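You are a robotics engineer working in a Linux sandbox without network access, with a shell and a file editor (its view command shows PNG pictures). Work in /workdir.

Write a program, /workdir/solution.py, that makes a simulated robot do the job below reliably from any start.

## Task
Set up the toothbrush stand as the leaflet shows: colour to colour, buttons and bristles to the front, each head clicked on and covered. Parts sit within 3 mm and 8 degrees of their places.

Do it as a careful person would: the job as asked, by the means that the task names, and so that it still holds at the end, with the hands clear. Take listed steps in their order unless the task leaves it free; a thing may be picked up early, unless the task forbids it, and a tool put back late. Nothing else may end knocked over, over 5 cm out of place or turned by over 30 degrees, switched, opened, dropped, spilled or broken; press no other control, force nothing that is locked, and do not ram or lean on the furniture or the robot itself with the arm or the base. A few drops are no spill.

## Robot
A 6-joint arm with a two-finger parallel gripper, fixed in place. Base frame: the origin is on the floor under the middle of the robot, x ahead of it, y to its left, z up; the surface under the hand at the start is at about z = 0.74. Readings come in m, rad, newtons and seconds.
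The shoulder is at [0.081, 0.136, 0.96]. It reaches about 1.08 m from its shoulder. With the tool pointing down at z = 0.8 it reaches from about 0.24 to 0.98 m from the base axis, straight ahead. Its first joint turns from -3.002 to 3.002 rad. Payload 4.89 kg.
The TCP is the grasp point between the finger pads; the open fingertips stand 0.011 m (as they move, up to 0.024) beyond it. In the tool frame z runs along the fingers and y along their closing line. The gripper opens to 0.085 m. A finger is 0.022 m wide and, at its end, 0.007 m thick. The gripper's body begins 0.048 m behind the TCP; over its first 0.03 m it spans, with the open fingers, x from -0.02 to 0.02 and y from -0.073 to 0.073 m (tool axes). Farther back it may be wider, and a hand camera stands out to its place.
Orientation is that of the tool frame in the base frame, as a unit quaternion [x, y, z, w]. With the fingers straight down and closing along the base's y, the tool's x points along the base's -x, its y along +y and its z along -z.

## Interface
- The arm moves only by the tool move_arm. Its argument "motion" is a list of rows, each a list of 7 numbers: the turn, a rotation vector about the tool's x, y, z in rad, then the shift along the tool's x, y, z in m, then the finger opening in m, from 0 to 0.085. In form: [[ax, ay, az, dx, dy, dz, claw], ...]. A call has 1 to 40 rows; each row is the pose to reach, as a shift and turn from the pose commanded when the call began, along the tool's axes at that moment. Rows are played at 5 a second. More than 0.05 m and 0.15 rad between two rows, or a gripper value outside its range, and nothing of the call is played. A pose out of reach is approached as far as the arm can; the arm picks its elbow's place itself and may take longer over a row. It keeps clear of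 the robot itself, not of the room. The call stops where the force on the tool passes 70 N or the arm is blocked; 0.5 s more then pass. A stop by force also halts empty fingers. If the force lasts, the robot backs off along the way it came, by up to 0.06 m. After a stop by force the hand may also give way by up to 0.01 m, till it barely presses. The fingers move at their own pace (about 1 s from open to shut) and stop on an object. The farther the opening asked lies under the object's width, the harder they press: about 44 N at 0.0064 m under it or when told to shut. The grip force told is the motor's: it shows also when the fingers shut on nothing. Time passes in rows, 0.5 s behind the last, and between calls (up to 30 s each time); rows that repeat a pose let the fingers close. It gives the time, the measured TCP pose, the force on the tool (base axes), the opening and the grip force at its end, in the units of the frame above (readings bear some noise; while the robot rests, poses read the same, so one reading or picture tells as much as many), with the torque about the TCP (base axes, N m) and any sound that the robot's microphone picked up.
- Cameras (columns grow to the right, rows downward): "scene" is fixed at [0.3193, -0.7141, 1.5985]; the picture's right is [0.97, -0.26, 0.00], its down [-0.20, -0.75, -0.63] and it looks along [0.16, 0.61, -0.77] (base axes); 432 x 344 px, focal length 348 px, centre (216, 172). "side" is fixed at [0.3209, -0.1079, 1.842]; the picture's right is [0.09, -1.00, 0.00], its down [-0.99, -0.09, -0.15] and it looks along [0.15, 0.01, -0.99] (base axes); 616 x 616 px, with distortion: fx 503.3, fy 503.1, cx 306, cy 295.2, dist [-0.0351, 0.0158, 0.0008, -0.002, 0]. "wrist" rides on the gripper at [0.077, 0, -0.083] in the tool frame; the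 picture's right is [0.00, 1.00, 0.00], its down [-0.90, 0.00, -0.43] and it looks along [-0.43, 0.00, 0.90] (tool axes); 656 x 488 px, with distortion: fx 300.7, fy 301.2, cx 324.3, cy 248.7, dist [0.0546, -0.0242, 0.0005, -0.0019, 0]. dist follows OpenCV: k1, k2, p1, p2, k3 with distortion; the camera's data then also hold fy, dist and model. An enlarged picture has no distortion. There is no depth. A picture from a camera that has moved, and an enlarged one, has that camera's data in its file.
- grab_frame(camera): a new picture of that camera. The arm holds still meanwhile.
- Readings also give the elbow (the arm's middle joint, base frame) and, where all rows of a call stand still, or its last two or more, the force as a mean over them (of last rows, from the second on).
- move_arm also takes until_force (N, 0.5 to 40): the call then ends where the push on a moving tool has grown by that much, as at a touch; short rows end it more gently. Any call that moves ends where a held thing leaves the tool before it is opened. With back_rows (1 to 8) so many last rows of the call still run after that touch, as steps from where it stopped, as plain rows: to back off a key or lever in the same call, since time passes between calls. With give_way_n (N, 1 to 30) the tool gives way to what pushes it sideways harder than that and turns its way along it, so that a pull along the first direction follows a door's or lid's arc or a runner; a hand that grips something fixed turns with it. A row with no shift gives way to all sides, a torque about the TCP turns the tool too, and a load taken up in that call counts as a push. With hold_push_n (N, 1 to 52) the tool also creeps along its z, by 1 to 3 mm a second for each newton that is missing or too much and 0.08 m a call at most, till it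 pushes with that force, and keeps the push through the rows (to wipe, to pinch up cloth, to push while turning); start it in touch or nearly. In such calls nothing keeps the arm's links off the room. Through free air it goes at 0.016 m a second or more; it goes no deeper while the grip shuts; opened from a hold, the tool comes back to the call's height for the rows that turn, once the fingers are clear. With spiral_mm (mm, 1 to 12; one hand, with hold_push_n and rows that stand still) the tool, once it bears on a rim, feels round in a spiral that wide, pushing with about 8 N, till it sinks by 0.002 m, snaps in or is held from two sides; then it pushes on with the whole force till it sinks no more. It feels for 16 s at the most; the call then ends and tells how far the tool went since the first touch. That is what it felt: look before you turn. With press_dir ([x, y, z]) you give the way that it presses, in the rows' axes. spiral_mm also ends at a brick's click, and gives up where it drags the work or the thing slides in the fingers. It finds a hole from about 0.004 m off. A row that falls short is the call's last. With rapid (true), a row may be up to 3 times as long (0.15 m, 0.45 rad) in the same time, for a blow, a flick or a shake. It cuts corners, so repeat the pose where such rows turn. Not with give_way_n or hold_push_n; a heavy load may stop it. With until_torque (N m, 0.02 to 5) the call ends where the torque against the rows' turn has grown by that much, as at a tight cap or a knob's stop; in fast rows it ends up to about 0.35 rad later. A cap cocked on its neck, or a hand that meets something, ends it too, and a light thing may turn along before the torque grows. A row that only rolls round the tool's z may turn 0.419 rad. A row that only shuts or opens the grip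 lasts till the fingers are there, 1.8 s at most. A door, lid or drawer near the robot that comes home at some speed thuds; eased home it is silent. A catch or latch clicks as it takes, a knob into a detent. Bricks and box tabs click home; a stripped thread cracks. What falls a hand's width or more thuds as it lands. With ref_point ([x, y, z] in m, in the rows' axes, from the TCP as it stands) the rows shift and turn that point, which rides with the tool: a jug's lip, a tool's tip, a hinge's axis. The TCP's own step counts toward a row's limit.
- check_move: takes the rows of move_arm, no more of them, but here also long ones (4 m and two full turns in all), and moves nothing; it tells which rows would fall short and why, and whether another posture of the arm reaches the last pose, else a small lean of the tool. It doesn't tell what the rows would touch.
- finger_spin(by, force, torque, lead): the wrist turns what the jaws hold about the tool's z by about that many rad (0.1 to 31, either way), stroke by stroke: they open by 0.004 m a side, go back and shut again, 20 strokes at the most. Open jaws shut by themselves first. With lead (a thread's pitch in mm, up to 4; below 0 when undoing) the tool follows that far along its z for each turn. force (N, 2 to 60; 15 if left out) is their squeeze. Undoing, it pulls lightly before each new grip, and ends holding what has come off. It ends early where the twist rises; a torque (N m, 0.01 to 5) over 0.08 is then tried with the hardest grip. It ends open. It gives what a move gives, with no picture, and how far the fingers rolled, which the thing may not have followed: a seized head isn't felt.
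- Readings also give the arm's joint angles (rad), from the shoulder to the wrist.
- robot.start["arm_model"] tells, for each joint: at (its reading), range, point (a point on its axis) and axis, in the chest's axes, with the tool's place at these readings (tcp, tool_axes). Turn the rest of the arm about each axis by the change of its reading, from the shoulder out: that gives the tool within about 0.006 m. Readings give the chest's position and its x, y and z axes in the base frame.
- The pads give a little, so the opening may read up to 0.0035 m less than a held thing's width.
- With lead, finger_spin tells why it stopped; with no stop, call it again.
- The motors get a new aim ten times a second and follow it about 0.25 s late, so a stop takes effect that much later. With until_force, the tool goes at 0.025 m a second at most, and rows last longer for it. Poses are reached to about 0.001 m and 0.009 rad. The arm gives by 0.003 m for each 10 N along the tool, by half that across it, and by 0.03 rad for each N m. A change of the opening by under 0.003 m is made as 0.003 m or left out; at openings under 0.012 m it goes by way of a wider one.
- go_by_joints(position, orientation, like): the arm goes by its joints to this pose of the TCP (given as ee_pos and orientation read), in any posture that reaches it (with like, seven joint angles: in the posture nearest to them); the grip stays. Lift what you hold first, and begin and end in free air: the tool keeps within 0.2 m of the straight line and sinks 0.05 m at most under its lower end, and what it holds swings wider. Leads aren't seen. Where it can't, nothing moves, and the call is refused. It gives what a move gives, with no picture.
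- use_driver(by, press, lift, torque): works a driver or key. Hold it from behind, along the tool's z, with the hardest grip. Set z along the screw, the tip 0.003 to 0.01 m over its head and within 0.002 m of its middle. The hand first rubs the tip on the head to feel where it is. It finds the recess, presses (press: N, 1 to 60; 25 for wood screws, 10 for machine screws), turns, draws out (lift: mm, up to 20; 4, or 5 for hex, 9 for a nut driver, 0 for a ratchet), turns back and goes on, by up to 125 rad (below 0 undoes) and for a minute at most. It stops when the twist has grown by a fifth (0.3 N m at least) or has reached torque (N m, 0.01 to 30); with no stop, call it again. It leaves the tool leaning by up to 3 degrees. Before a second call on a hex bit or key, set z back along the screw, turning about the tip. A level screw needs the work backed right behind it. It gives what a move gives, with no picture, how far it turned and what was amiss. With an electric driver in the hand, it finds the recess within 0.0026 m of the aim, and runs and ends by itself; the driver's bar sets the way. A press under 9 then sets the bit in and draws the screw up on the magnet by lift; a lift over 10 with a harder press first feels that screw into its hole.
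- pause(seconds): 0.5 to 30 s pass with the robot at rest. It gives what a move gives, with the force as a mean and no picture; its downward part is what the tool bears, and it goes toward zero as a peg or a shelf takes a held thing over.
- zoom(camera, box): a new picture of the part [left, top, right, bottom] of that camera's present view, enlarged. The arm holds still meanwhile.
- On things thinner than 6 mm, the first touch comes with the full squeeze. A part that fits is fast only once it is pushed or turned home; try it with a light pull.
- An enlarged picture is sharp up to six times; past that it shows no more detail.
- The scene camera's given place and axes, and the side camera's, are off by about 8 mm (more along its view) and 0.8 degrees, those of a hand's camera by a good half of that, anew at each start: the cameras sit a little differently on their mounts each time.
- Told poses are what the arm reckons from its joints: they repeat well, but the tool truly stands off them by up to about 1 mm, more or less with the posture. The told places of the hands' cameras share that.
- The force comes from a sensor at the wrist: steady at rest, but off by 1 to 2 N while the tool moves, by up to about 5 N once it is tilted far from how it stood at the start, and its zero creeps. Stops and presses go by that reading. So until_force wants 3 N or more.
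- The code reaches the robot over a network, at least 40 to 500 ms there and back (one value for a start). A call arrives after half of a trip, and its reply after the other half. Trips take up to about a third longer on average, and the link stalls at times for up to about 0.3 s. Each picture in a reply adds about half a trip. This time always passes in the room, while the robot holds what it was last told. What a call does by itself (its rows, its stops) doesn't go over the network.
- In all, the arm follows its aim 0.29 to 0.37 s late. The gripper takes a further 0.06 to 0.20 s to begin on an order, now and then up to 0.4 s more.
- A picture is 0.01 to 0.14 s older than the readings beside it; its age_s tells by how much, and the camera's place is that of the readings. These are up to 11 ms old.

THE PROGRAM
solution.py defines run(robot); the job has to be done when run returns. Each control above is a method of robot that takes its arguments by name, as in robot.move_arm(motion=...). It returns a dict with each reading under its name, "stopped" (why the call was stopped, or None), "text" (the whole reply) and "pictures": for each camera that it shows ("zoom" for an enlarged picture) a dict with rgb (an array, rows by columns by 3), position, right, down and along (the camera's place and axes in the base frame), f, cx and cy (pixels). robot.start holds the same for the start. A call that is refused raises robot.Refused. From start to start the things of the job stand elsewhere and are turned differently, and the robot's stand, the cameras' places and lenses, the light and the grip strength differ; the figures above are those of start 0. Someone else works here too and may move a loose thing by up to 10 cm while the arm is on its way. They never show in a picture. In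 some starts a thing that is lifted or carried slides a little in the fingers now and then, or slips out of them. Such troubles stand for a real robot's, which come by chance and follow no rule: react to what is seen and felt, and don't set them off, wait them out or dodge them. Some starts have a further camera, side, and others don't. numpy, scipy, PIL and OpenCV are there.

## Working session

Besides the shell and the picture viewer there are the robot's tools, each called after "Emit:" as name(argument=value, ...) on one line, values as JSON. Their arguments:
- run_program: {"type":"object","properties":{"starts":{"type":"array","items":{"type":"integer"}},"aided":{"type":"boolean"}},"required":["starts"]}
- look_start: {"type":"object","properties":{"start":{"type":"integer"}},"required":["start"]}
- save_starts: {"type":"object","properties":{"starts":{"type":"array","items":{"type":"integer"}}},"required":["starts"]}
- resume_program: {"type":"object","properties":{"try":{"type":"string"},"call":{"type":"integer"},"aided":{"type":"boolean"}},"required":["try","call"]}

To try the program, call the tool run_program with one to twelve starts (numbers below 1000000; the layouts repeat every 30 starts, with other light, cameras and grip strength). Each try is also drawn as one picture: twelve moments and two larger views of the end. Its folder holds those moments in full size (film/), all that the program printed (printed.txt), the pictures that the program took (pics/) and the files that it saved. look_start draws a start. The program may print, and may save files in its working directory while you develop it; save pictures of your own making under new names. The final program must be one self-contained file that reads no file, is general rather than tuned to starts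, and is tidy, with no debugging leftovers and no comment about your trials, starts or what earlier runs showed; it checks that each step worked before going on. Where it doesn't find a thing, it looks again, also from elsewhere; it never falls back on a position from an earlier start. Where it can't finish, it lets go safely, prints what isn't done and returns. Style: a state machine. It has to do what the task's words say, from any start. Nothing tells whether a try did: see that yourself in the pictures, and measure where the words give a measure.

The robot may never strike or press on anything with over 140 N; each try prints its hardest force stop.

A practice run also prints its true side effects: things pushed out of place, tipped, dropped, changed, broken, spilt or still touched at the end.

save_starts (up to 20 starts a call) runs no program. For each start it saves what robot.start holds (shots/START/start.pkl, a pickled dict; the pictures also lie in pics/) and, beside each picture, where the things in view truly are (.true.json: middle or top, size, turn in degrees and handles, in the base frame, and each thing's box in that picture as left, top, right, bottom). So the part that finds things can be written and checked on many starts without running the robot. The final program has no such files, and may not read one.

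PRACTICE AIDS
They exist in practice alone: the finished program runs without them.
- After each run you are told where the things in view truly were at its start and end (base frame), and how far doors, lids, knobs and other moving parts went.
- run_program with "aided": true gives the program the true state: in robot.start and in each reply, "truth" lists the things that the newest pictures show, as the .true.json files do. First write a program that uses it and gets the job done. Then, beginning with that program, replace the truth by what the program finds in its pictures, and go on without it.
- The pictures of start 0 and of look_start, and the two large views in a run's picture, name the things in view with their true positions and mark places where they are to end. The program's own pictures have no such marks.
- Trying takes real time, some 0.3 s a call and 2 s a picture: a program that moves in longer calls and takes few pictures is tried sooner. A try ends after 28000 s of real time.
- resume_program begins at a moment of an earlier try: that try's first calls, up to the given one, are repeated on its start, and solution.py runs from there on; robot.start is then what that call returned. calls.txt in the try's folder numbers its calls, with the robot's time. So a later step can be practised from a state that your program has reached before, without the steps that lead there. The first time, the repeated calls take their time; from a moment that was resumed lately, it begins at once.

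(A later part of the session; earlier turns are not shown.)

```bash
cd /workdir && wc -l dev/p*.py && cat dev/p3*.py
```

```text
   321 dev/p1_model.py
   623 dev/p2_vision.py
   246 dev/p3_arm.py
   289 dev/p4_world.py
   262 dev/p5_plan.py
   515 dev/p6_job.py
     7 dev/pics.py
    33 dev/prof.py
  2296 total

# ------------------------------------------------------------------ the arm

class Trouble(Exception):
    """A step didn't work as planned."""


def tool_axes(azimuth, tilt=0.0):
    """Fingers down and leaning by tilt towards azimuth, which is where the camera looks."""
    return about_z(azimuth) @ rotation([0, -tilt, 0]) @ np.diag([-1.0, 1.0, -1.0])


def azimuth_of(tool):
    return heading(tool.R[:, 1]) - np.pi / 2


class Linkage:
    """The arm's links in its elbow-up posture."""
    LEAST_SPAN, ROLL_LIMIT = 0.21, 2.92

    def __init__(self, start):
        model = start["arm_model"]
        point, axis, tcp = (np.array(model[k], float) for k in ("point", "axis", "tcp"))
        side = axis[1]
        self.base = np.array(start["chest position"]) + [point[0][0], point[0][1], point[1][2]]
        self.upper, self.fore = (np.linalg.norm(np.cross(point[b] - point[a], side)) for a, b in ((1, 3), (3, 4)))
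        self.offset = (point[5] - point[0]) @ side
        self.wrist = abs((point[6] - point[5]) @ axis[5])
        self.hand = abs((tcp - point[5]) @ axis[6])

    def solve(self, tool):
        """The first joint's angle, the last one's, the span of the two long links, and the wrist's points."""
        x, _, z = tool.R.T
        centre = tool.t - self.hand * z
        away = centre - self.base
        pan = heading(away) - np.arcsin(min(self.offset / np.hypot(*away[:2]), 1))
        side = about_z(pan)[:, 1]
        ahead = unit(np.cross(z, side))
        corner = centre - self.wrist * ahead
        end = corner - self.offset * side
        roll = np.arctan2(z @ np.cross(x, ahead), -x @ ahead)
        return pan, roll, np.linalg.norm(end - self.base), (centre, corner, end, side)

    def reaches(self, tool):
        _, roll, span, _ = self.solve(tool)
        return abs(roll) < self.ROLL_LIMIT and self.LEAST_SPAN < span < self.upper + self.fore - 0.008

    def ceiling(self, tool):
        """The greatest height at which the tool can stand over this place; 0 if at none."""
        end = self.solve(tool)[3][2] - self.base
        room = (self.upper + self.fore - 0.009) ** 2 - end[0] ** 2 - end[1] ** 2
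        return tool.t[2] - end[2] + np.sqrt(room) if room > 0 else 0.0

    def undersides(self, tool):
        """Points on the lower halves of the wrist's housings and the forearm."""
        _, _, span, (centre, corner, end, side) = self.solve(tool)
        along = unit(end - self.base)
        k = (self.upper ** 2 - self.fore ** 2 + span ** 2) / (2 * span)
        elbow = self.base + k * along + np.sqrt(max(self.upper ** 2 - k * k, 0)) * np.cross(along, side)
        back = unit(corner - centre)
        spine = np.vstack([np.linspace(centre - 0.015 * back, corner + 0.02 * back, 6),
                           np.linspace(corner + 0.015 * side, end - 0.02 * side, 7), np.linspace(end, elbow, 12)])
        shell = np.vstack([ring(-0.046, 0, count=1), ring(-0.033, 0.033, count=6), ring(0, 0.046, count=6)])
        return (spine[:, None] + shell).reshape(-1, 3)

    def between(self, a, b, count):
        """Poses from a to b, rolling the way round that the last joint allows."""
        ends = []
        for tool in (a, b):
            pan, roll = self.solve(tool)[:2]
            ends.append(pan - roll + wrap(azimuth_of(tool) - pan + roll))
        first = about_z(-ends[0]) @ a.R
        rest = turn_of(first.T @ about_z(-ends[1]) @ b.R)
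        count = max(count, int(abs(ends[1] - ends[0]) / 0.25) + 2)
        return [Pose(a.t + s * (b.t - a.t), about_z(ends[0] + s * (ends[1] - ends[0])) @ first @ rotation(s * rest))
                for s in np.linspace(0, 1, count)]


class Obstacles:
    """Upright blocks with rounded corners: rows of x, y, yaw, half length, half width, radius, top, play.

    play is the room left round a block on the way past, as a loose thing may have been moved.
    """

    def __init__(self, rows):
        self.rows = np.array(rows, float).reshape(-1, 8)

    def gaps(self, points, reach):
        """Level distances from the points to the blocks near them, and those blocks."""
        rows, middle = self.rows, points[:, :2].mean(0)
        spread = np.linalg.norm(points[:, :2] - middle, axis=1).max()
        rows = rows[np.linalg.norm(rows[:, :2] - middle, axis=1) < spread + reach + rows[:, 3:6].sum(1)]
        dx, dy = points[:, :1] - rows[:, 0], points[:, 1:2] - rows[:, 1]
        c, s = np.cos(rows[:, 2]), np.sin(rows[:, 2])
        u, v = abs(c * dx + s * dy) - rows[:, 3], abs(c * dy - s * dx) - rows[:, 4]
        return np.hypot(np.maximum(u, 0), np.maximum(v, 0)) + np.minimum(np.maximum(u, v), 0) - rows[:, 5], rows

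    def clearance(self, points, most=0.03):
        """The least distance from the points to any block; below 0 inside one."""
        gap, rows = self.gaps(points, most)
        over = points[:, 2:] - rows[:, 6]
        distance = np.hypot(np.maximum(gap, 0), np.maximum(over, 0)) + np.minimum(np.maximum(gap, over), 0)
        return float(distance.min(initial=most))

    def elbow_room(self, points, over):
        """For each point, the level distance to the nearest block that is higher than over."""
        gap, rows = self.gaps(points, 1.0)
        return gap[:, rows[:, 6] > over].min(1, initial=1.0)

    def rise(self, points, room, wary=False):
        """How far the points have to rise to clear all blocks by room (below 0: may sink)."""
        gap, rows = self.gaps(points, room + 0.12 * wary)
        near = gap < room + rows[:, 7] * wary
        return float((rows[:, 6] + room - points[:, 2:])[near].max(initial=-1))


def blocks_of(part, play=0.1):
    """Obstacle rows for a part."""
    pose, sections = part.pose, part.shape.sections
    if part.fallen:
        shape = part.shape
        x, y, _ = pose([0, 0, shape.length / 2])
        half, radius = (shape.length / 2, 0) if pose.lean < rad(150) else (0, shape.radius)
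        return [(x, y, heading(pose.R[:, 2]), half, shape.radius - radius, radius, pose(shape.points)[:, 2].max(), play)]
    steps = {"handle": [(.014, .014, .118), (.0125, .0125, HANDLE_TOP), (.005, .005, SHAFT_TOP)],
             "tube": [(.019, .016, .04), (.021, .012, .07), (.0225, .008, .095), (.023, .005, .12)],
             "head": [(.008, .008, HEAD_TOP)]}.get(part.kind, [(part.shape.radius,) * 2 + (sections[-1, 0],)])
    if part.period and not part.yaw_known:
        steps = [(a, a, z) for a, _, z in steps]
    return [(*pose([0, 0, z])[:2], pose.yaw, a - b, 0, b, pose([0, 0, z])[2], play) for a, b, z in steps]


class Arm:
    """Moves the tool through base-frame poses and takes pictures.

    The rows count from the commanded pose, which no reading tells: aim follows it.
    """
    OPEN = 0.085

    def __init__(self, robot):
        self.robot, self.reply = robot, robot.start
        self.links, self.rig = Linkage(robot.start), Rig(robot.start)
        self.aim, self.asked, self.clicks = self.pose, self.OPEN, 0

    @property
    def pose(self):
        return Pose(self.reply["ee_pos"], Rotation.from_quat(self.reply["orientation"]).as_matrix())

    @property
    def opening(self):
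        return self.reply["grip_width"]

    @property
    def squeeze(self):
        return self.reply["gripper_force"]

    @property
    def push(self):
        """The upward force on the tool."""
        return self.reply["force"][2]

    def play(self, poses, **options):
        """One call through those poses. Returns why it was stopped, or None."""
        back = self.aim.inverse()
        rows = [[*map(float, turn_of((back @ p).R)), *map(float, (back @ p).t), float(self.asked)] for p in poses]
        self.reply = self.robot.move_arm(motion=rows, **options)
        heard = self.reply["text"].partition("heard:")[2].partition("\n")[0]
        self.clicks += "snap" in heard or "click" in heard
        self.aim = self.pose if self.reply["stopped"] else poses[-1]
        dbg('   play', len(rows), options or '', np.round(self.reply["ee_pos"], 4), 'e', ((self.pose.t - poses[-1].t) * 1000).round(1), 'F', self.reply["force"], 'w', self.opening, 'g', self.squeeze, (self.reply["stopped"] or '')[:50], heard)
        return self.reply["stopped"]

    def follow(self, poses, step=0.04, **options):
        """Goes through the poses in rows of that length at most. Returns why it was stopped, or None."""
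        path = [self.aim] + list(poses)
        costs = [max(np.linalg.norm(b.t - a.t) / step, np.linalg.norm(turn_of(a.R.T @ b.R)) / 0.11, 1e-6)
                 for a, b in zip(path, path[1:])]
        marks, rows = np.r_[0, np.cumsum(costs)], []
        for at in np.linspace(0, marks[-1], int(np.ceil(marks[-1])) + 1)[1:]:
            k = min(np.searchsorted(marks, at) - 1, len(costs) - 1)
            rows.append(path[k].towards(path[k + 1], (at - marks[k]) / costs[k]))
        while rows:
            origin, count = self.aim, 1
            while count < min(len(rows), 38) and np.linalg.norm(turn_of(origin.R.T @ rows[count].R)) < 2.2:
                count += 1
            stopped = self.play(rows[:count] + [rows[count - 1]] * (count == len(rows)), **options)
            if stopped:
                return stopped
            off, way = (np.linalg.norm(self.aim.t - p.t) for p in (self.pose, origin))
            self.aim = self.aim.towards(self.pose, 1 if off > 0.002 else 0.7 if way > 0.06 else 0.35)
            if off > 0.007:
                return "it fell short"
            rows = rows[count:]
        return None

    def move(self, *poses, step=0.04):
        stopped = self.follow(poses, step)
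        if stopped:
            raise Trouble(f"the arm was stopped ({stopped})")

    def touch(self, *poses, force=4, step=0.0025):
        """Goes through the poses gently. Returns whether the tool met something on the way."""
        stopped = self.follow(poses, step, until_force=force)
        if stopped and "left the tool" in stopped:
            raise Trouble("the part has slipped out")
        return bool(stopped)

    def rise(self, height, step=0.02):
        """Straight up by that much, or as far as the arm reaches."""
        here = self.aim
        self.move(here.at_height(max(min(here.t[2] + height, self.links.ceiling(here)), here.t[2])), step=step)

    def press(self, most, lowest):
        """Pushes down till a click is heard, the push has grown by most or the tool is that low, and eases off."""
        rest, clicks = self.push, self.clicks
        while self.clicks == clicks and self.push - rest < most and self.pose.t[2] > lowest:
            if self.play([self.aim.shifted(-0.003 * UP)] * 2):
                break
        for _ in range(8):
            if self.push - rest < 4:
                break
            self.play([self.aim.shifted(np.clip(0.0003 * (self.push - rest), 0.0015, 0.006) * UP)] * 2)

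    def set_opening(self, opening):
        self.asked = float(np.clip(opening, 0, self.OPEN))
        self.play([self.aim] * 2)

    def tighten(self):
        """Shuts the fingers a step further if they hardly press."""
        if self.squeeze < 10:
            self.set_opening(self.asked - 0.003)

    def picture(self, points=None, margin=1.25):
        """A wrist view: the whole of it, or enlarged round those points."""
        if points is None:
            picture = self.robot.grab_frame(camera="wrist")["pictures"]["wrist"]
        else:
            rig = self.rig
            q = (self.pose @ rig.mount()).inverse()(points)
            xy = q[:, :2] / np.maximum(q[:, 2:], 0.02)
            uv = np.clip(rig.f * xy + rig.centre, 0, rig.size)
            half = np.clip((np.ptp(uv, axis=0) * margin / rig.size).max(), 1 / 5.5, 1 / 1.1) * rig.size / 2
            middle = np.clip((uv.min(0) + uv.max(0)) / 2, half, rig.size - half)
            box = [int(round(x)) for x in (*(middle - half), *(middle + half))]
            picture = self.robot.zoom(camera="wrist", box=box)["pictures"]["zoom"]
        return View(picture, self.reply["ee_pos"], self.opening, self.rig)
```

```bash
cd /workdir && cat dev/p5*.py
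```

```text
# ------------------------------------------------------------------ planning

@dataclass
class Grip:
    """A way to hold a part: the TCP's height over its foot, its width there, how far under that the
    jaws are told to shut, their play on each side when open, the tool's turns about the part, and
    the share by which a soft part is flattened."""
    height: float
    width: float
    squeeze: float
    play: float
    turns: tuple = tuple(range(0, 360, 15))
    cost: float = 0.0
    give: float = 0.0

    @property
    def opening(self):
        return self.width + 2 * self.play


# A handle is held low only where the pads keep off its button; a head and the tube by their flat sides.
GRIPS = {"cup": [Grip(.068, .0552, .004, .008, give=0.015)],
         "floss": [Grip(.048, .0356, .004, .006)],
         "tube": [Grip(.080, .0235, .004, .007, (0, 180), give=0.105), Grip(.100, .0163, .004, .007, (0, 180), 0.008, 0.105)],
         "handle": [Grip(.114, .028, .006, .005, (55, 70, 90, 110, 125, 235, 250, 270, 290, 305)),
                    Grip(.1265, .0274, .006, .005, cost=0.008)],
         "head": [Grip(.062, .0108, .0108, .005, (90, 270))],
         "cover": [Grip(.029, .0252, .004, .006)]}
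FALLEN_GRIPS = {"cup": [Grip(.046, .0525, .004, .008), Grip(.02, .050, .004, .005, cost=0.005), Grip(.066, .055, .004, .005, cost=0.005)],
                "floss": [Grip(.028, .0356, .004, .006)],
                "tube": [Grip(.045, .0325, .004, .007), Grip(.014, .0316, .005, .005, cost=0.005)],
                "handle": [Grip(.066, .028, .006, .006), Grip(.04, .028, .006, .005, cost=0.005)],
                "head": [Grip(.012, .0138, .005, .006)],
                "cover": [Grip(.016, .0252, .004, .006)]}
TIP_ROOM = 0.0025


@dataclass
class Grasp:
    """A grip and the part's pose in the tool's frame.

    axes: how the part is to rest on the table; aside: it goes there first, and not to its place.
    """
    grip: Grip
    held: Pose
    axes: np.ndarray
    aside: bool = False

    def tool(self, pose):
        return pose @ self.held.inverse()


def cheapest_way(points, risks, stride):
    """The indices of the points on the way from the first to the second with the least sum of length times risk; or None."""
    a, b = cKDTree(points[:, :2]).query_pairs(stride, output_type="ndarray").T
    costs = (np.linalg.norm(points[a] - points[b], axis=1) + 1e-4) * (risks[a] + risks[b])
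    _, onward = dijkstra(coo_matrix((costs, (a, b)), (len(points),) * 2), False, 1, True)
    order = [0]
    while onward[order[-1]] >= 0:
        order.append(onward[order[-1]])
    return order if order[-1] == 1 else None


class Planner:
    """Finds grasps, viewpoints and ways that keep the hand and the arm off everything."""
    AMPLE, LEAST, LIFT = 0.012, 0.0015, 0.028

    def __init__(self, arm, world):
        self.arm, self.links, self.world = arm, arm.links, world

    def body(self, tool, opening, load=()):
        return np.vstack([tool(hand_points(opening)), self.links.undersides(tool), tool(np.reshape(load, (-1, 3)))])

    def floor(self, tool, opening, obstacles, load=(), room=0.03, wary=True):
        """The least height at which the tool is clear above all that is under it."""
        return tool.t[2] + obstacles.rise(self.body(tool, opening, load), room, wary)

    def above(self, tool, opening, obstacles, load=()):
        """The tool raised clear of all that stands near, as far as the arm reaches."""
        height = max(self.floor(tool, opening, obstacles, load), tool.t[2] + 0.05)
        return tool.at_height(min(height, self.links.ceiling(tool)))

    def route(self, start, goal, opening, obstacles, load=()):
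        """One arch from start to goal, no higher than is safe; None if the arm doesn't reach so high."""
        path = self.links.between(start, goal, int(np.linalg.norm(goal.t - start.t) / 0.03) + 2)
        floors = maximum_filter([self.floor(p, opening, obstacles, load) for p in path], 3)
        floors = np.maximum(floors, [p.t[2] for p in path])
        heights = np.minimum(np.maximum.accumulate(floors), np.maximum.accumulate(floors[::-1])[::-1])
        path = [p.at_height(min(height, self.links.ceiling(p))) for p, height in zip(path, heights)]
        for p, height in zip(path, heights):
            if p.t[2] < height and p.t[2] < self.floor(p, opening, obstacles, load, 0.006, False):
                return None
        return path + [goal]

    def low_route(self, start, goal, opening, obstacles, load):
        """A way to just over goal on which a slip would do least harm: low, round things and off the table's edges; or None."""
        def margin(tool):
            return min(self.AMPLE + 0.25 * apart([start.t, goal.t], tool.t).min(), 0.035)

        length, turns = apart(start.t, goal.t), self.links.between(start, goal, 60)
        points, tools = np.vstack([hand_points(opening)[::3], load]), [start, goal]
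        for spot in (start.t + goal.t) / 2 + grid(length / 2 + 0.2, 0.02):
            behind, ahead = apart([start.t, goal.t], spot)
            if 0 < behind + ahead < length + 0.4:
                tools.append(Pose(spot, turns[round(behind / (behind + ahead) * (len(turns) - 1))].R))
        tools = [p.shifted((obstacles.rise(p(points), margin(p)) - margin(p)) * UP) for p in tools]
        tools[2:] = [p for p in tools[2:] if self.links.reaches(p) and self.links.reaches(p.shifted(0.1 * UP))]
        spots = np.array([[*p(load.mean(0))[:2], p(load)[:, 2].min() - self.world.table] for p in tools])
        drops, free = spots[:, 2], obstacles.elbow_room(spots, self.world.table)
        crowding = ramp(-free, -0.05, 0.1) + 2 * ramp(-free, -0.005, 0.03)
        falling_off = np.exp(-np.maximum(self.world.inland(spots), -0.05) / (0.045 + 0.4 * drops))
        order = cheapest_way(np.array([p.t for p in tools]), (1 + 30 * drops) * (1 + crowding) + 12 * falling_off, 0.03)
        if order is None:
            return None
        path = [start] + [p for a, b in zip(order, order[1:]) for p in self.links.between(tools[a], tools[b], 2)[1:]]
        floors = [self.floor(p, opening, obstacles, load, 0.8 * margin(p), False) - 0.8 * margin(p) + self.LIFT for p in path]
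        floors[-1] = max(floors[-1], goal.t[2])
        path = [p.at_height(z) for p, z in zip(path, minimum_filter(maximum_filter(floors, 7), 5))]
        return path if all(self.links.reaches(p) for p in path) else None

    def room(self, tool, opening, obstacles):
        """How well the hand fits there: its clearance, less something near the arm's limits; -1 if it doesn't."""
        if not self.links.reaches(tool):
            return -1.0
        headroom, roll = self.links.ceiling(tool) - tool.t[2], abs(self.links.solve(tool)[1])
        points = self.body(tool, opening)
        if headroom < 0.06 or obstacles.clearance(points, self.AMPLE) < self.LEAST:
            return -1.0
        points[:, 2] = np.maximum(points[:, 2], points[:, 2].min() + 0.008)  # the tips may come near what is under them
        return obstacles.clearance(points, self.AMPLE) - 0.05 * max(0.16 - headroom, 0) - 0.01 * max(roll - 2.7, 0) - 1e-4 * roll

    def hindrance(self, tool, points, obstacles):
        """By how much other things come too near the camera's lines of sight to those points."""
        eye = (tool @ self.arm.rig.mount()).t
        return self.AMPLE - obstacles.clearance(np.vstack([np.linspace(p, eye, 24)[1:-4] for p in points]), self.AMPLE)

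    # ---- grasps

    def standing_grasps(self, part, tilt, obstacles):
        """The ways to take a standing part with the tool leaning by tilt degrees: (room, cost, grasp), the best first."""
        marks, options = part.pose(np.outer([0.3, 1], part.shape.height * UP)), []
        for grip in GRIPS[part.kind]:
            for turn, lean in product(grip.turns, {tilt, -tilt}):
                hand = Pose(grip.height * UP, tool_axes(rad(turn), rad(lean)))
                room = self.room(part.pose @ hand, grip.opening, obstacles)
                if room > -1:
                    cost = grip.cost + 1.5e-4 * tilt + 0.001 * (part.period > np.pi and turn > 180)
                    cost += 0.3 * self.hindrance((part.pose @ hand).shifted(0.08 * UP), marks, obstacles)
                    options.append((room, cost, Grasp(grip, hand.inverse(), about_z(part.pose.yaw))))
        return sorted(options, key=lambda o: o[1] - o[0])

    def fallen_grasps(self, part, obstacles):
        """The ways to take a fallen part, to turn it a quarter turn nearer to upright or only to move it."""
        shape, pose, options = part.shape, part.pose, []
        inverted = pose.lean > rad(150)
        quarter = pose.lean - shape.leans[1 if inverted else 0]
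        ways = rad(np.arange(0, 360, 30)) if inverted else [heading(pose.R[:, 2])]
        tilts = [(tilt, quarter) for tilt in (45, 30, 60, 15)] + [(tilt, 0) for tilt in (0, 15, -15, 30, -30, -45)]
        for grip, way, side, (tilt, turn) in product(FALLEN_GRIPS[part.kind], ways, (-1, 1), tilts):
            axes = rotation(-turn * about_z(way)[:, 1]) @ pose.R
            hand = Pose((shape.height - grip.height if inverted else grip.height) * UP,
                        pose.R.T @ tool_axes(way + np.pi * (side > 0), side * rad(tilt)))
            tips = box((-.011, .011), (-grip.width / 2, grip.width / 2), [fingertip(grip.width)])
            for rest in (pose.R, axes):
                lowest = (shape.set_on(rest, 0, 0, 0) @ hand)(tips)[:, 2].min()
                hand = hand.shifted(rest[2] * max(TIP_ROOM - lowest, 0))
            x, _, z = hand.inverse()(np.vstack([shape.skin, shape.points])).T
            room = self.room(pose @ hand, grip.opening, obstacles)
            if room > -1 and (z > np.where(abs(x) < 0.026, -0.045, -0.068)).all():
                options.append((room, grip.cost + (1.5e-4 * abs(tilt - 45) if turn else 0.012), Grasp(grip, hand.inverse(), axes)))
        return sorted(options, key=lambda o: o[1] - o[0])

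    def placing(self, part, grasp, place, obstacles):
        """The best of the part's like poses at that place: (room, pose)."""
        best = (-1.0, None)
        for spin in np.arange(0, 6.28, part.period or rad(15)):
            tool = grasp.tool(place.spun(spin))
            room = self.room(tool, grasp.grip.opening, obstacles)
            if room > best[0] and part.period < 2 * np.pi:
                room -= 0.2 * self.hindrance(tool.shifted(0.05 * UP), [place([0, 0, 0.03])], obstacles)
            best = max(best, (room, place.spun(spin)), key=lambda b: b[0])
        return best

    def carries(self, part, grasp, pose, obstacles):
        """Whether there is a way from where the part is to that pose."""
        return bool(self.route(grasp.tool(part.pose), grasp.tool(pose), grasp.grip.width, obstacles, grasp.held(part.shape.points)))

    def grasp(self, part, slot):
        """The grasp with the most room where the part stands and at its place, or None."""
        obstacles, place = self.world.obstacles([part]), self.world.place_of(slot)
        best, score = None, -0.5
        for tilt in (0, 15, 30, 45):
            for room, cost, grasp in self.standing_grasps(part, tilt, obstacles):
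                if room - cost <= score + 0.001:
                    break
                there, pose = self.placing(part, grasp, place, obstacles)
                if min(room, there) - cost > score and self.carries(part, grasp, pose, obstacles):
                    best, score = grasp, min(room, there) - cost
            if score > 0.008 - 1.5e-4 * (tilt + 15):
                break
        return best

    def detour(self, part):
        """A grasp that takes the part to a free spot of the table, or None."""
        obstacles = self.world.obstacles([part])
        options = self.fallen_grasps(part, obstacles) if part.fallen else [
            option for tilt in (0, 15, 30, 45) for option in self.standing_grasps(part, tilt, obstacles)[:2]]
        for _, _, grasp in options:
            pose = self.spare_place(part, grasp, part.pose)
            if pose is not None and self.carries(part, grasp, pose, obstacles):
                grasp.aside = True
                return grasp
        return None

    def spare_place(self, part, grasp, now):
        """A pose on a bare spot of the table, near the present one, in which the part can be put down; or None."""
        world, obstacles = self.world, self.world.obstacles([part])
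        spots = world.bare[(abs(apart(world.bare, [0, 0]) - 0.62) < 0.24) & (world.inland(world.bare) > 0.05)]
        for point in world.rack:
            spots = spots[apart(spots, point) > 0.075]
        if not len(spots):
            return None
        free = obstacles.elbow_room(spots, world.table)
        merit = np.minimum(free, 0.14) + 0.6 * np.minimum(world.inland(spots), 0.17)
        merit -= 0.15 * apart(spots, now.t) + 0.15 * abs(apart(spots, [0, 0]) - 0.62)
        spots = spots[np.argsort(-merit)][free[np.argsort(-merit)] > 0.035 + part.shape.radius]
        best = (-1.0, None)
        for _ in range(24):
            if not len(spots) or best[0] > 0.005:
                break
            for turn in rad(np.arange(0, 360, 30)):
                pose = part.shape.set_on(about_z(turn) @ grasp.axes, *spots[0], world.table)
                best = max(best, (self.room(grasp.tool(pose), grasp.grip.opening, obstacles), pose), key=lambda b: b[0])
            spots = spots[apart(spots, spots[0]) > 0.04]
        return best[1]

    # ---- viewpoints

    def viewpoint(self, target, azimuth, tilt, distance, obstacles):
        """The tool with its camera aimed at target, from that far or as much farther as is safe; or None."""
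        axes, mount = tool_axes(azimuth, tilt), self.arm.rig.mount()
        sight = axes @ mount.R[:, 2]
        tool = Pose(target - distance * sight - axes @ mount.t, axes)
        for _ in range(6):
            short = self.floor(tool, Arm.OPEN, obstacles) - tool.t[2]
            if short < 0.001:
                return tool if self.links.reaches(tool) and self.links.ceiling(tool) > tool.t[2] + 0.02 else None
            tool = tool.shifted(sight / sight[2] * short)
        return None

    def vantage(self, part, azimuth):
        """A viewpoint near that azimuth from which nothing hides the part, or None."""
        everything, others = self.world.obstacles(), self.world.obstacles([part])
        marks = part.pose(np.outer([0.3, 0.6, 1], part.shape.height * UP))
        options = []
        for turn, tilt in product((0, 20, -20, 40, -40), (-10,) if part.fallen else (12, 0, -10)):
            tool = self.viewpoint(marks[1], azimuth + rad(turn), rad(tilt), 0.2, everything)
            if tool is not None:
                options.append((self.hindrance(tool, marks + 0.015 * part.fallen * UP, others) + 1e-4 * (abs(turn) - tilt), tool))
        return min(options, key=lambda o: o[0])[1] if options else None
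```

```bash
cd /workdir && cat dev/p6*.py
```

```text
# ------------------------------------------------------------------ the job

class State(Enum):
    SURVEY = auto()      # look over the table and find everything
    CALIBRATE = auto()   # measure the stand and the camera's mount
    CHOOSE = auto()      # the next place of the leaflet and a part for it
    EXAMINE = auto()     # find how a part rests that may have fallen
    INSPECT = auto()     # find which way the part is turned
    APPROACH = auto()    # go over it and see that all is still where it was
    GRASP = auto()
    SET_DOWN = auto()    # put the part on a free spot of the table
    CARRY = auto()
    AIM = auto()         # measure the part in the fingers and the place under it
    INSERT = auto()
    CLICK = auto()       # push a head home with the fingers that hold it
    RELEASE = auto()
    VERIFY = auto()      # see that the part sits as it should
    PRESS = auto()       # push a head home with the shut fingers
    REVIEW = auto()      # see that all is still in its place
    RECOVER = auto()
    WITHDRAW = auto()
    REPORT = auto()
    DONE = auto()


# Survey stops: distance and bearing of the TCP, the tool's turn from the bearing and its tilt (degrees).
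STOPS = ((.46, -10, 0, 0), (.46, -48, 0, 0), (.70, -42, 0, -5), (.72, -24, 0, -5), (.72, -4, 0, -5), (.70, 20, 0, -5),
         (.46, 32, 0, 0))
FURTHER_STOPS = ((), ((.50, 52, 0, -10), (.38, 12, 0, -18), (.38, -30, 0, -18), (.52, -66, 0, -10), (.62, -14, 0, 0)),
                 ((.66, 22, -80, 0), (.76, -4, -85, 0), (.76, -22, 85, 0), (.66, -50, 80, 0), (.52, -36, 80, 0)))
MOST_TRIES, MOST_TROUBLES, MOST_SURVEYS = 12, 40, 24
AIM_GAP = 0.018
# Where to try next when a part has met the rim of its place: tool x and y.
SEARCH = np.array([(0, 0), (0, 0), (1, 0), (-1, 0), (0, 1), (0, -1), (2, 0), (-2, 0)]) * 0.0007


class Job:
    """The state machine. Each state is the method of its name, which returns the next state.

    stale: the last survey no longer holds; searches: surveys since a place was last filled.
    """

    def __init__(self, robot):
        self.arm, self.world = Arm(robot), World()
        self.planner = Planner(self.arm, self.world)
        self.slot = self.part = self.plan = self.place = self.views = None
        self.holding = self.calibrated = self.stale = False
        self.surveys = self.searches = self.reviews = self.troubles = self.misses = self.looks = 0

    def run(self):
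        state = State.SURVEY
        while state is not State.DONE:
            dbg('==', state.name, self.slot and self.slot.name, 't', self.arm.reply["clock"])
            try:
                state = getattr(self, state.name.lower())()
            except Exception as trouble:
                print(f"{state.name.lower()}: {trouble}")
                dbg('!! TROUBLE', state.name, trouble if isinstance(trouble, Trouble) else _tb.format_exc())
                self.troubles += 1
                if state is State.WITHDRAW:
                    state = State.REPORT
                else:
                    state = State.RECOVER if self.troubles < MOST_TROUBLES else State.WITHDRAW

    # ---- moving

    @property
    def carried(self):
        """The pose of the part in the fingers."""
        return self.arm.pose @ self.plan.held

    @property
    def load(self):
        return self.plan.held(self.part.shape.points) if self.holding else ()

    @property
    def obstacles(self):
        return self.world.obstacles([self.part] if self.holding else [])

    def travel(self, goal, opening=None):
        """Over everything to goal. The fingers go to that opening once they are clear."""
        arm = self.arm
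        path = self.planner.route(arm.aim, goal, max(arm.asked, opening or 0), self.obstacles, self.load)
        if path is None:
            raise Trouble("there is no clear way")
        if opening is not None and opening > arm.asked and path[0].t[2] > arm.aim.t[2] + 0.002:
            arm.move(path[0])
        arm.asked = arm.asked if opening is None else opening
        arm.move(*path)

    def hover(self, tool, opening=None):
        self.travel(self.planner.above(tool, opening or self.arm.asked, self.obstacles, self.load), opening)

    def bring(self, pose, height):
        """Carries the part to at least that height over pose: low, as long as it is known where everything stands."""
        arm, tool = self.arm, self.plan.tool(pose)
        sure = not self.stale and self.world.known() == self.world.parts
        path = sure and self.planner.low_route(arm.aim, tool.shifted(height * UP), arm.asked, self.obstacles, self.load)
        dbg('   low', path and [round((p(self.load)[:, 2].min() - self.world.table) * 100) for p in path])
        if path:
            arm.move(*path, step=0.03)
        else:
            self.hover(tool)

    def clear_of(self, part, tool):
        """The tool, raised till the hand is just over the part."""
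        lowest = tool(hand_points(self.arm.asked))[:, 2].min()
        return tool.shifted(max(part.pose(part.shape.points)[:, 2].max() + 0.008 - lowest, 0) * UP)

    def holds(self):
        self.arm.tighten()
        return self.arm.squeeze > 2 and self.arm.opening > 0.4 * self.plan.grip.width

    def let_go(self):
        """Opens the fingers and draws them up off the part."""
        arm, part = self.arm, self.part
        arm.set_opening(max(self.plan.grip.opening, arm.opening + 0.008))
        self.holding = False
        if arm.squeeze > 5:
            raise Trouble("the fingers don't open")
        arm.rise(self.clear_of(part, arm.aim).t[2] - arm.aim.t[2] + 0.03)

    # ---- looking

    def look_at(self, part, reach):
        """An enlarged view of a standing part, and its fit."""
        corners = part.pose(box(*[(-part.shape.radius - reach, part.shape.radius + reach)] * 2, (0, part.shape.length)))
        view = self.arm.picture(corners, 1.1)
        return view, self.world.locate(part, view, reach)

    def face(self, part, azimuth):
        """Goes to see the part from about that azimuth. Returns whether there is such a viewpoint."""
        tool = self.planner.vantage(part, azimuth)
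        if tool is not None:
            self.travel(tool)
        return tool is not None

    def find_front(self, part, azimuth):
        """Looks at a standing part from that azimuth, and on from all round. Returns whether its turn is sure."""
        part.yaw_known, failures = False, 0
        for step in (120, 120, 60, 120, 120, 60, 0):
            seen_from, azimuth = azimuth, azimuth + rad(step)
            if part.yaw_known or failures == 2 or not self.face(part, seen_from):
                continue
            view, fit = self.look_at(part, 0.008)
            if not fit.good:
                failures += 1
                continue
            part.pose, part.yaw_known = fit.pose, part.kind == "tube"
            if part.kind == "head" and collar_colour(part, view, fit.mask) != part.colour:
                break
            if part.kind != "tube":
                yaw, clear = (button_yaw if part.kind == "handle" else tuft_yaw)(part, view, fit.mask)
                part.pose = part.pose.spun(yaw - part.pose.yaw)
                part.yaw_known = clear > 0.42 and faces(part.pose, FRONT, view) > 0.8
                dbg('   front', np.degrees(wrap(yaw)), clear, faces(part.pose, FRONT, view))
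                if clear > 0.3 and abs(wrap(yaw + np.pi / 2 - seen_from)) > rad(10):
                    azimuth = yaw + np.pi / 2
        return part.yaw_known

    def not_there(self, part):
        self.world.mistaken.append((part.name, part.pose))
        part.doubtful = True
        return Trouble(f"the {part.name} can't be made out where it seemed to be")

    def measure_held(self, points):
        """A view of the part in the fingers and of those points. Returns it, and whether the part could be measured."""
        if not self.holds():
            raise Trouble(f"the {self.part.name} has slipped out")
        view = self.arm.picture(np.vstack([self.carried(self.part.shape.points), points]), 1.15)
        fit = fit_held(self.part, self.carried, self.plan.grip.give, view)
        if fit.good:
            self.plan.held = self.arm.pose.inverse() @ fit.pose
        return view, fit.good

    # ---- states: finding

    def survey(self):
        arm, world = self.arm, self.world
        if self.surveys == MOST_SURVEYS:
            return State.WITHDRAW
        self.views = []
        for distance, bearing, turn, tilt in STOPS + FURTHER_STOPS[self.searches % len(FURTHER_STOPS)]:
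            tool = Pose(about_z(rad(bearing)) @ [distance, 0, world.table + 0.34], tool_axes(rad(bearing + turn), rad(tilt)))
            if self.planner.route(arm.aim, tool, Arm.OPEN, self.obstacles):
                self.travel(tool, Arm.OPEN)
                self.views.append(arm.picture())
        self.surveys, self.searches, self.stale = self.surveys + 1, self.searches + 1, False
        if not self.views:
            raise Trouble("no viewpoint can be reached")
        if world.stand is None:
            arm.rig.white = wood_white_point(self.views)
            for view in self.views:
                view.refresh()
        if not (self.calibrated and world.stand_stays(self.views)):
            stand = find_stand(Plan(self.views, world.table))
            if stand is None and world.stand is None:
                return State.SURVEY
            world.move_stand(stand or world.stand)
            self.calibrated = False
        else:
            world.settle_doubts(self.views)
        world.read(self.views)
        return State.CHOOSE if self.calibrated else State.CALIBRATE

    def calibrate(self):
        arm, world, rig = self.arm, self.world, self.arm.rig
        corners = world.stand(box(*zip(-STAND_HALF, STAND_HALF), [STAND_TOP]))
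        close, before = [], rig.correction
        for turn, tilt in ((0, 20), (0, -22), (70, 0), (140, -10), (-70, 0), (-140, -10), (-30, 10), (30, -10)):
            tool = self.planner.viewpoint(corners.mean(0), heading(world.stand.t) + rad(turn), rad(tilt), 0.31, self.obstacles)
            if tool is not None and self.planner.route(arm.aim, tool, Arm.OPEN, self.obstacles):
                self.travel(tool)
                close.append(arm.picture(corners, 1.15))
                if abs(turn) > 60:
                    self.views.append(arm.picture())
        result = calibrate(rig, world.stand, close, [world.stand_mask(view) for view in close])
        dbg('calibrated', len(close), result and (result[0].t, np.degrees(result[0].yaw), result[1]), rig.correction)
        if result is None or result[1] > 0.0005:
            rig.correction = before
            raise Trouble("the stand can't be measured")
        world.move_stand(result[0])
        self.calibrated = True
        white = None if world.placed else white_point(world.stand, close)
        rig.white = rig.white if white is None else white
        for view in self.views:
            view.refresh()
        world.read(self.views)
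        return State.CHOOSE

    def choose(self):
        world = self.world
        if self.stale:
            return State.SURVEY
        slot = next((s for s in world.slots if not s.done and s.tries < MOST_TRIES and (not s.base or s.base.done)), None)
        if slot is None:
            return State.REVIEW
        fitting = [slot.part] if slot.part else [
            p for p in world.known() if p.slot is None and p.kind == slot.kind and p.colour in ("", slot.colour)]
        slot.tries += 1 if fitting else 3
        if not fitting:
            print(f"choose: no part for the {slot.name} is in sight")
            world.upset |= self.searches > 1
            return State.SURVEY
        self.slot, self.part = slot, min(fitting, key=lambda p: apart(p.middle, world.stand.t) + p.fallen + world.mistakes(p, p.pose))
        if self.part.doubtful:
            return State.VERIFY if slot.part else State.EXAMINE
        return State.INSPECT

    def examine(self):
        part, views = self.part, []
        for turn in (0, 90, -90, 180):
            if len(views) < 2 and self.face(part, heading(part.middle) + rad(turn)):
                half = part.shape.length / 2 + 0.02
                views.append(self.arm.picture(part.middle + box((-half, half), (-half, half), [0]), 1.0))
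        fit = self.world.examine(part, views) if views else None
        if fit is None or fit.merit < 0.6:
            raise self.not_there(part)
        part.pose, part.doubtful, part.yaw_known = fit.pose, False, False
        return State.INSPECT

    def inspect(self):
        part = self.part
        if part.period and not (part.fallen or part.yaw_known or self.find_front(part, heading(part.pose.t))):
            raise self.not_there(part)
        return State.APPROACH

    def approach(self):
        world, part = self.world, self.part
        self.plan = not part.fallen and self.planner.grasp(part, self.slot) or self.planner.detour(part)
        if self.plan is None:
            self.slot.tries += 3
            raise Trouble(f"there is no room to take the {part.name}")
        dbg('   plan', self.plan.grip.height, 'aside' * self.plan.aside, 'az', np.degrees(wrap(azimuth_of(self.plan.tool(part.pose)))), 'tilt', 180 - np.degrees(self.plan.tool(part.pose).lean))
        self.hover(self.plan.tool(part.pose), self.plan.grip.opening)
        gone = world.vanished(self.arm.picture())
        if gone:
            raise Trouble(f"the {gone[0].name} isn't where it seemed to be")
        if not part.fallen:
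            _, fit = self.look_at(part, 0.008)
            if not fit.good:
                raise self.not_there(part)
            shift, part.pose = apart(fit.pose.t, part.pose.t), fit.pose
            if part.period and shift > 0.003:
                part.yaw_known = False
                return State.CHOOSE
        return State.GRASP

    # ---- states: moving a part

    def grasp(self):
        arm, part, grip = self.arm, self.part, self.plan.grip
        tool = self.plan.tool(part.pose)
        met = arm.touch(tool.at_height(arm.aim.t[2]), self.clear_of(part, tool), force=6, step=0.015)
        if met or arm.touch(tool, force=5, step=0.005) and arm.pose.t[2] > tool.t[2] + 0.002:
            raise Trouble(f"the fingers met something on the way to the {part.name}")
        arm.set_opening(grip.width - grip.squeeze)
        if not self.holds() or abs(arm.opening - grip.width) > 0.004:
            raise Trouble(f"the fingers didn't shut on the {part.name}")
        held = arm.pose.inverse() @ part.pose
        self.plan.held = held.shifted([0, -held(grip.height * UP)[1], 0])
        depth = part.slot.depth if part.slot else 0
        if part.kind == "head" and not (part.slot or part.fallen) and part.support > self.world.table + RACK_TOP / 2:
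            depth = PEG_TOP - RACK_TOP
            self.world.rack.append(part.pose.t)
        self.world.take(part)
        self.holding = True
        arm.rise(0.015 + depth, 0.008)
        return State.SET_DOWN if self.plan.aside else State.CARRY

    def set_down(self):
        arm, world, part, plan = self.arm, self.world, self.part, self.plan
        place = self.planner.spare_place(part, plan, self.carried)
        if place is None:
            print(f"set_down: there is no free spot for the {part.name}")
            return State.WITHDRAW
        spot = place(part.shape.middle)
        world.bare = world.bare[apart(world.bare, spot) > 0.03]
        self.bring(place, 0.05)
        view, _ = self.measure_held(ring(0, 0.04) + [*spot[:2], world.table])
        if not world.is_bare(view, spot, solids_of(part, self.carried)):
            raise Trouble(f"the spot for the {part.name} isn't free")
        goal = plan.tool(place)
        arm.move(goal.at_height(arm.aim.t[2]), goal.at_height(min(goal.t[2] + 0.035, arm.aim.t[2])), step=0.025)
        if not arm.touch(goal.shifted(-0.012 * UP)):
            raise Trouble(f"the {part.name} finds no ground")
        part.pose, part.doubtful, part.yaw_known = place, True, False
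        self.let_go()
        return State.CHOOSE

    def carry(self):
        _, self.place = self.planner.placing(self.part, self.plan, self.world.place_of(self.slot), self.obstacles)
        if self.place is None:
            raise Trouble(f"there is no room to put the {self.part.name} in")
        self.bring(self.place, self.slot.depth + AIM_GAP + 0.015)
        self.misses = self.looks = 0
        return State.AIM

    def aim(self):
        arm, world, part, slot = self.arm, self.world, self.part, self.slot
        around = ring(slot.depth, 0.06) if slot.base is None else box((-.02, .02), (-.02, .02), (-.07, 0))
        view, seen = self.measure_held(self.place(around))
        self.looks += 1
        if not seen or self.looks > 5 or part.kind == "head" and abs(arm.opening - self.plan.grip.width) > 0.0012:
            raise Trouble(f"the {part.name} doesn't sit well in the fingers")
        solids = solids_of(part, self.carried)
        if slot.base is None:
            fit = fit_edges(stand_edges, world.stand, [view], [.002, .002, 0, 0, 0, .003],
                            [world.stand_mask(view, [part], solids)], (.003, .002, .001, .0006), self.place.t)
            dbg('   stand', (fit.pose(slot.offset) - world.stand(slot.offset)) * 1000, np.degrees(fit.pose.yaw - world.stand.yaw), fit.share, fit.count)
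        else:
            fit = world.locate(slot.base.part, view, 0.006, solids)
        if not fit.good:
            raise Trouble(f"the place for the {part.name} isn't where it was")
        self.place = Pose(world.place_of(slot, fit.pose).t, self.place.R)
        ready = self.plan.tool(self.place).shifted((slot.depth + AIM_GAP) * UP)
        dbg('   change', np.linalg.norm(ready(self.load) - arm.aim(self.load), axis=1).max() * 1000)
        if np.linalg.norm(ready(self.load) - arm.aim(self.load), axis=1).max() > 0.004:
            top = max(ready.t[2], arm.aim.t[2])
            arm.move(arm.aim.at_height(top), ready.at_height(top), ready, step=0.02)
            return State.AIM
        if slot.base is None:
            world.move_stand(fit.pose)
        else:
            slot.base.part.pose = fit.pose
        return State.INSERT

    def insert(self):
        arm, slot = self.arm, self.slot
        goal = self.plan.tool(self.place)
        goal = goal.shifted(about_z(azimuth_of(goal))[:, :2] @ SEARCH[self.misses])
        entry = goal.shifted(self.world.stand.R @ FRONT * 0.7 * COVER_BACK * (slot.kind == "cover"))
        way = [entry.at_height(min(entry.t[2] + slot.depth + 0.007, arm.aim.t[2])), entry.shifted(0.7 * slot.depth * UP),
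               goal.shifted(0.4 * slot.depth * UP)]
        for force in (4, 9):
            touched = arm.touch(*way, goal.shifted(-0.004 * UP), force=force)
            way, left = [], self.carried.t[2] - self.place.t[2]
            dbg('   left', left * 1000, touched)
            if left > slot.depth - 0.003 or not touched or slot.kind == "head" and left < 0.005:
                break
            if slot.kind == "head":
                return State.CLICK
            if left < 0.0025:
                slot.seated = True
                return State.RELEASE
        self.misses, self.looks = self.misses + 1, 0
        arm.rise(slot.depth + AIM_GAP - left, 0.01)
        if self.misses == len(SEARCH):
            raise Trouble(f"the {self.part.name} doesn't go in")
        return State.AIM

    def click(self):
        clicks = self.arm.clicks
        self.arm.press(50, self.plan.tool(self.place).t[2] - 0.014)
        self.slot.seated = self.arm.clicks > clicks
        return State.RELEASE

    def release(self):
        self.world.put(self.part, self.slot, self.place)
        self.let_go()
        return State.VERIFY

    # ---- states: checking

    def verify(self):
        world, part, slot = self.world, self.part, self.slot
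        place, front = world.place_of(slot), world.stand.yaw + np.pi / 2
        part.doubtful = slot.done = False
        if part.kind == "handle" and self.find_front(part, front):
            return self.judge(place)
        for turn in () if part.kind == "handle" else (None, 0, 60, -60):
            if turn is not None and not self.face(part, front + rad(turn)):
                continue
            view, fit = self.look_at(part, 0.004)
            if part.kind == "head" and not slot.seated:
                height = world.height_over_seat(part, view)
                if 0.004 < height < 0.013:
                    slot.tries += 1
                    return State.PRESS if slot.tries < MOST_TRIES else State.CHOOSE
                if height >= 0.013:
                    part.pose = place.shifted(height * UP)
                    return State.CHOOSE
            if fit.good:
                part.pose = fit.pose
                return self.judge(place)
        part.pose, part.yaw_known, part.doubtful = place, True, True
        raise Trouble(f"the {part.name} can't be made out in its place")

    def judge(self, place):
        """Leaves the part if it sits well within the limits; those widen to the task's own as tries are used up."""
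        part, slot = self.part, self.slot
        off = apart(part.middle, place(part.shape.middle) - self.world.stand.R @ [0, COVER_BACK * (part.kind == "cover"), 0])
        angle = max(part.pose.lean, abs(wrap(part.pose.yaw - place.yaw, part.period)) if part.period else 0)
        dbg('   VERIFY', slot.name, 'off', off * 1000, 'lean', np.degrees(part.pose.lean), 'angle', np.degrees(angle), 'seated', slot.seated)
        slot.done = off < 0.003 and angle < rad(min(4 + slot.tries, 8)) or part.kind == "head" and slot.seated
        if slot.done:
            self.searches = 0
        else:
            print(f"verify: the {slot.name} is off by {off * 1000:.1f} mm and {np.degrees(angle):.0f} degrees")
            part.pose = upright(*part.middle[:2], part.pose.t[2], part.pose.yaw)
        return State.CHOOSE

    def press(self):
        arm, part = self.arm, self.part
        top = self.world.place_of(self.slot)([0, 0.003, HEAD_TOP + fingertip(0)])
        tools = [Pose(top, tool_axes(a)) for a in rad(np.arange(0, 360, 30))]
        tool = max(tools, key=lambda t: self.planner.room(t, 0.0, self.world.obstacles([part])))
        self.hover(tool, 0.0)
        arm.set_opening(0)
        clicks = arm.clicks
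        if not arm.touch(tool.shifted(0.02 * UP), tool.shifted(-0.003 * UP), step=0.004):
            raise self.not_there(part)
        arm.press(62, top[2] - 0.024)
        self.slot.seated = arm.clicks > clicks
        arm.rise(0.05)
        arm.set_opening(0.04)
        return State.VERIFY

    def review(self):
        world = self.world
        self.reviews += 1
        middle = world.stand(0.09 * UP)
        for turn in (90, 150, 30) if self.reviews < 4 else ():
            tool = self.planner.viewpoint(middle, world.stand.yaw + rad(turn), rad(10), 0.3, self.obstacles)
            if tool is not None:
                self.travel(tool, Arm.OPEN)
                gone = world.missing(self.arm.picture(), world.placed)
                if gone:
                    self.part, self.slot = gone[0], gone[0].slot
                    self.slot.seated = False
                    return State.VERIFY
        return State.WITHDRAW

    # ---- states: troubles and the end

    def recover(self):
        arm, world, part = self.arm, self.world, self.part
        self.stale = True
        if not self.holding:
            if self.plan and arm.asked < self.plan.grip.opening:
                arm.set_opening(self.plan.grip.opening)
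            return State.SURVEY
        if self.holds():
            return State.SET_DOWN
        place = world.place_of(self.slot)
        self.holding = False
        arm.set_opening(self.plan.grip.opening)
        if apart(self.carried.t, place.t) < 0.006:
            world.put(part, self.slot, place)
            world.upset = True
            arm.rise(max(self.clear_of(part, arm.aim).t[2] - arm.aim.t[2] + 0.03, 0.002))
            return State.VERIFY
        world.lose(part)
        return State.SURVEY

    def withdraw(self):
        arm, part = self.arm, self.part
        if self.holding:
            back = self.plan.tool(part.pose)
            self.hover(back)
            arm.touch(back.shifted(-0.01 * UP), step=0.005)
            self.let_go()
        self.travel(Pose([0.42, 0, self.world.table + 0.38], tool_axes(0)), Arm.OPEN)
        return State.REPORT

    def report(self):
        left = [s.name for s in self.world.slots if not s.done]
        print("Not done: " + ", ".join(left) if left else "The stand is set up.")
        return State.DONE


def run(robot):
    Job(robot).run()
```

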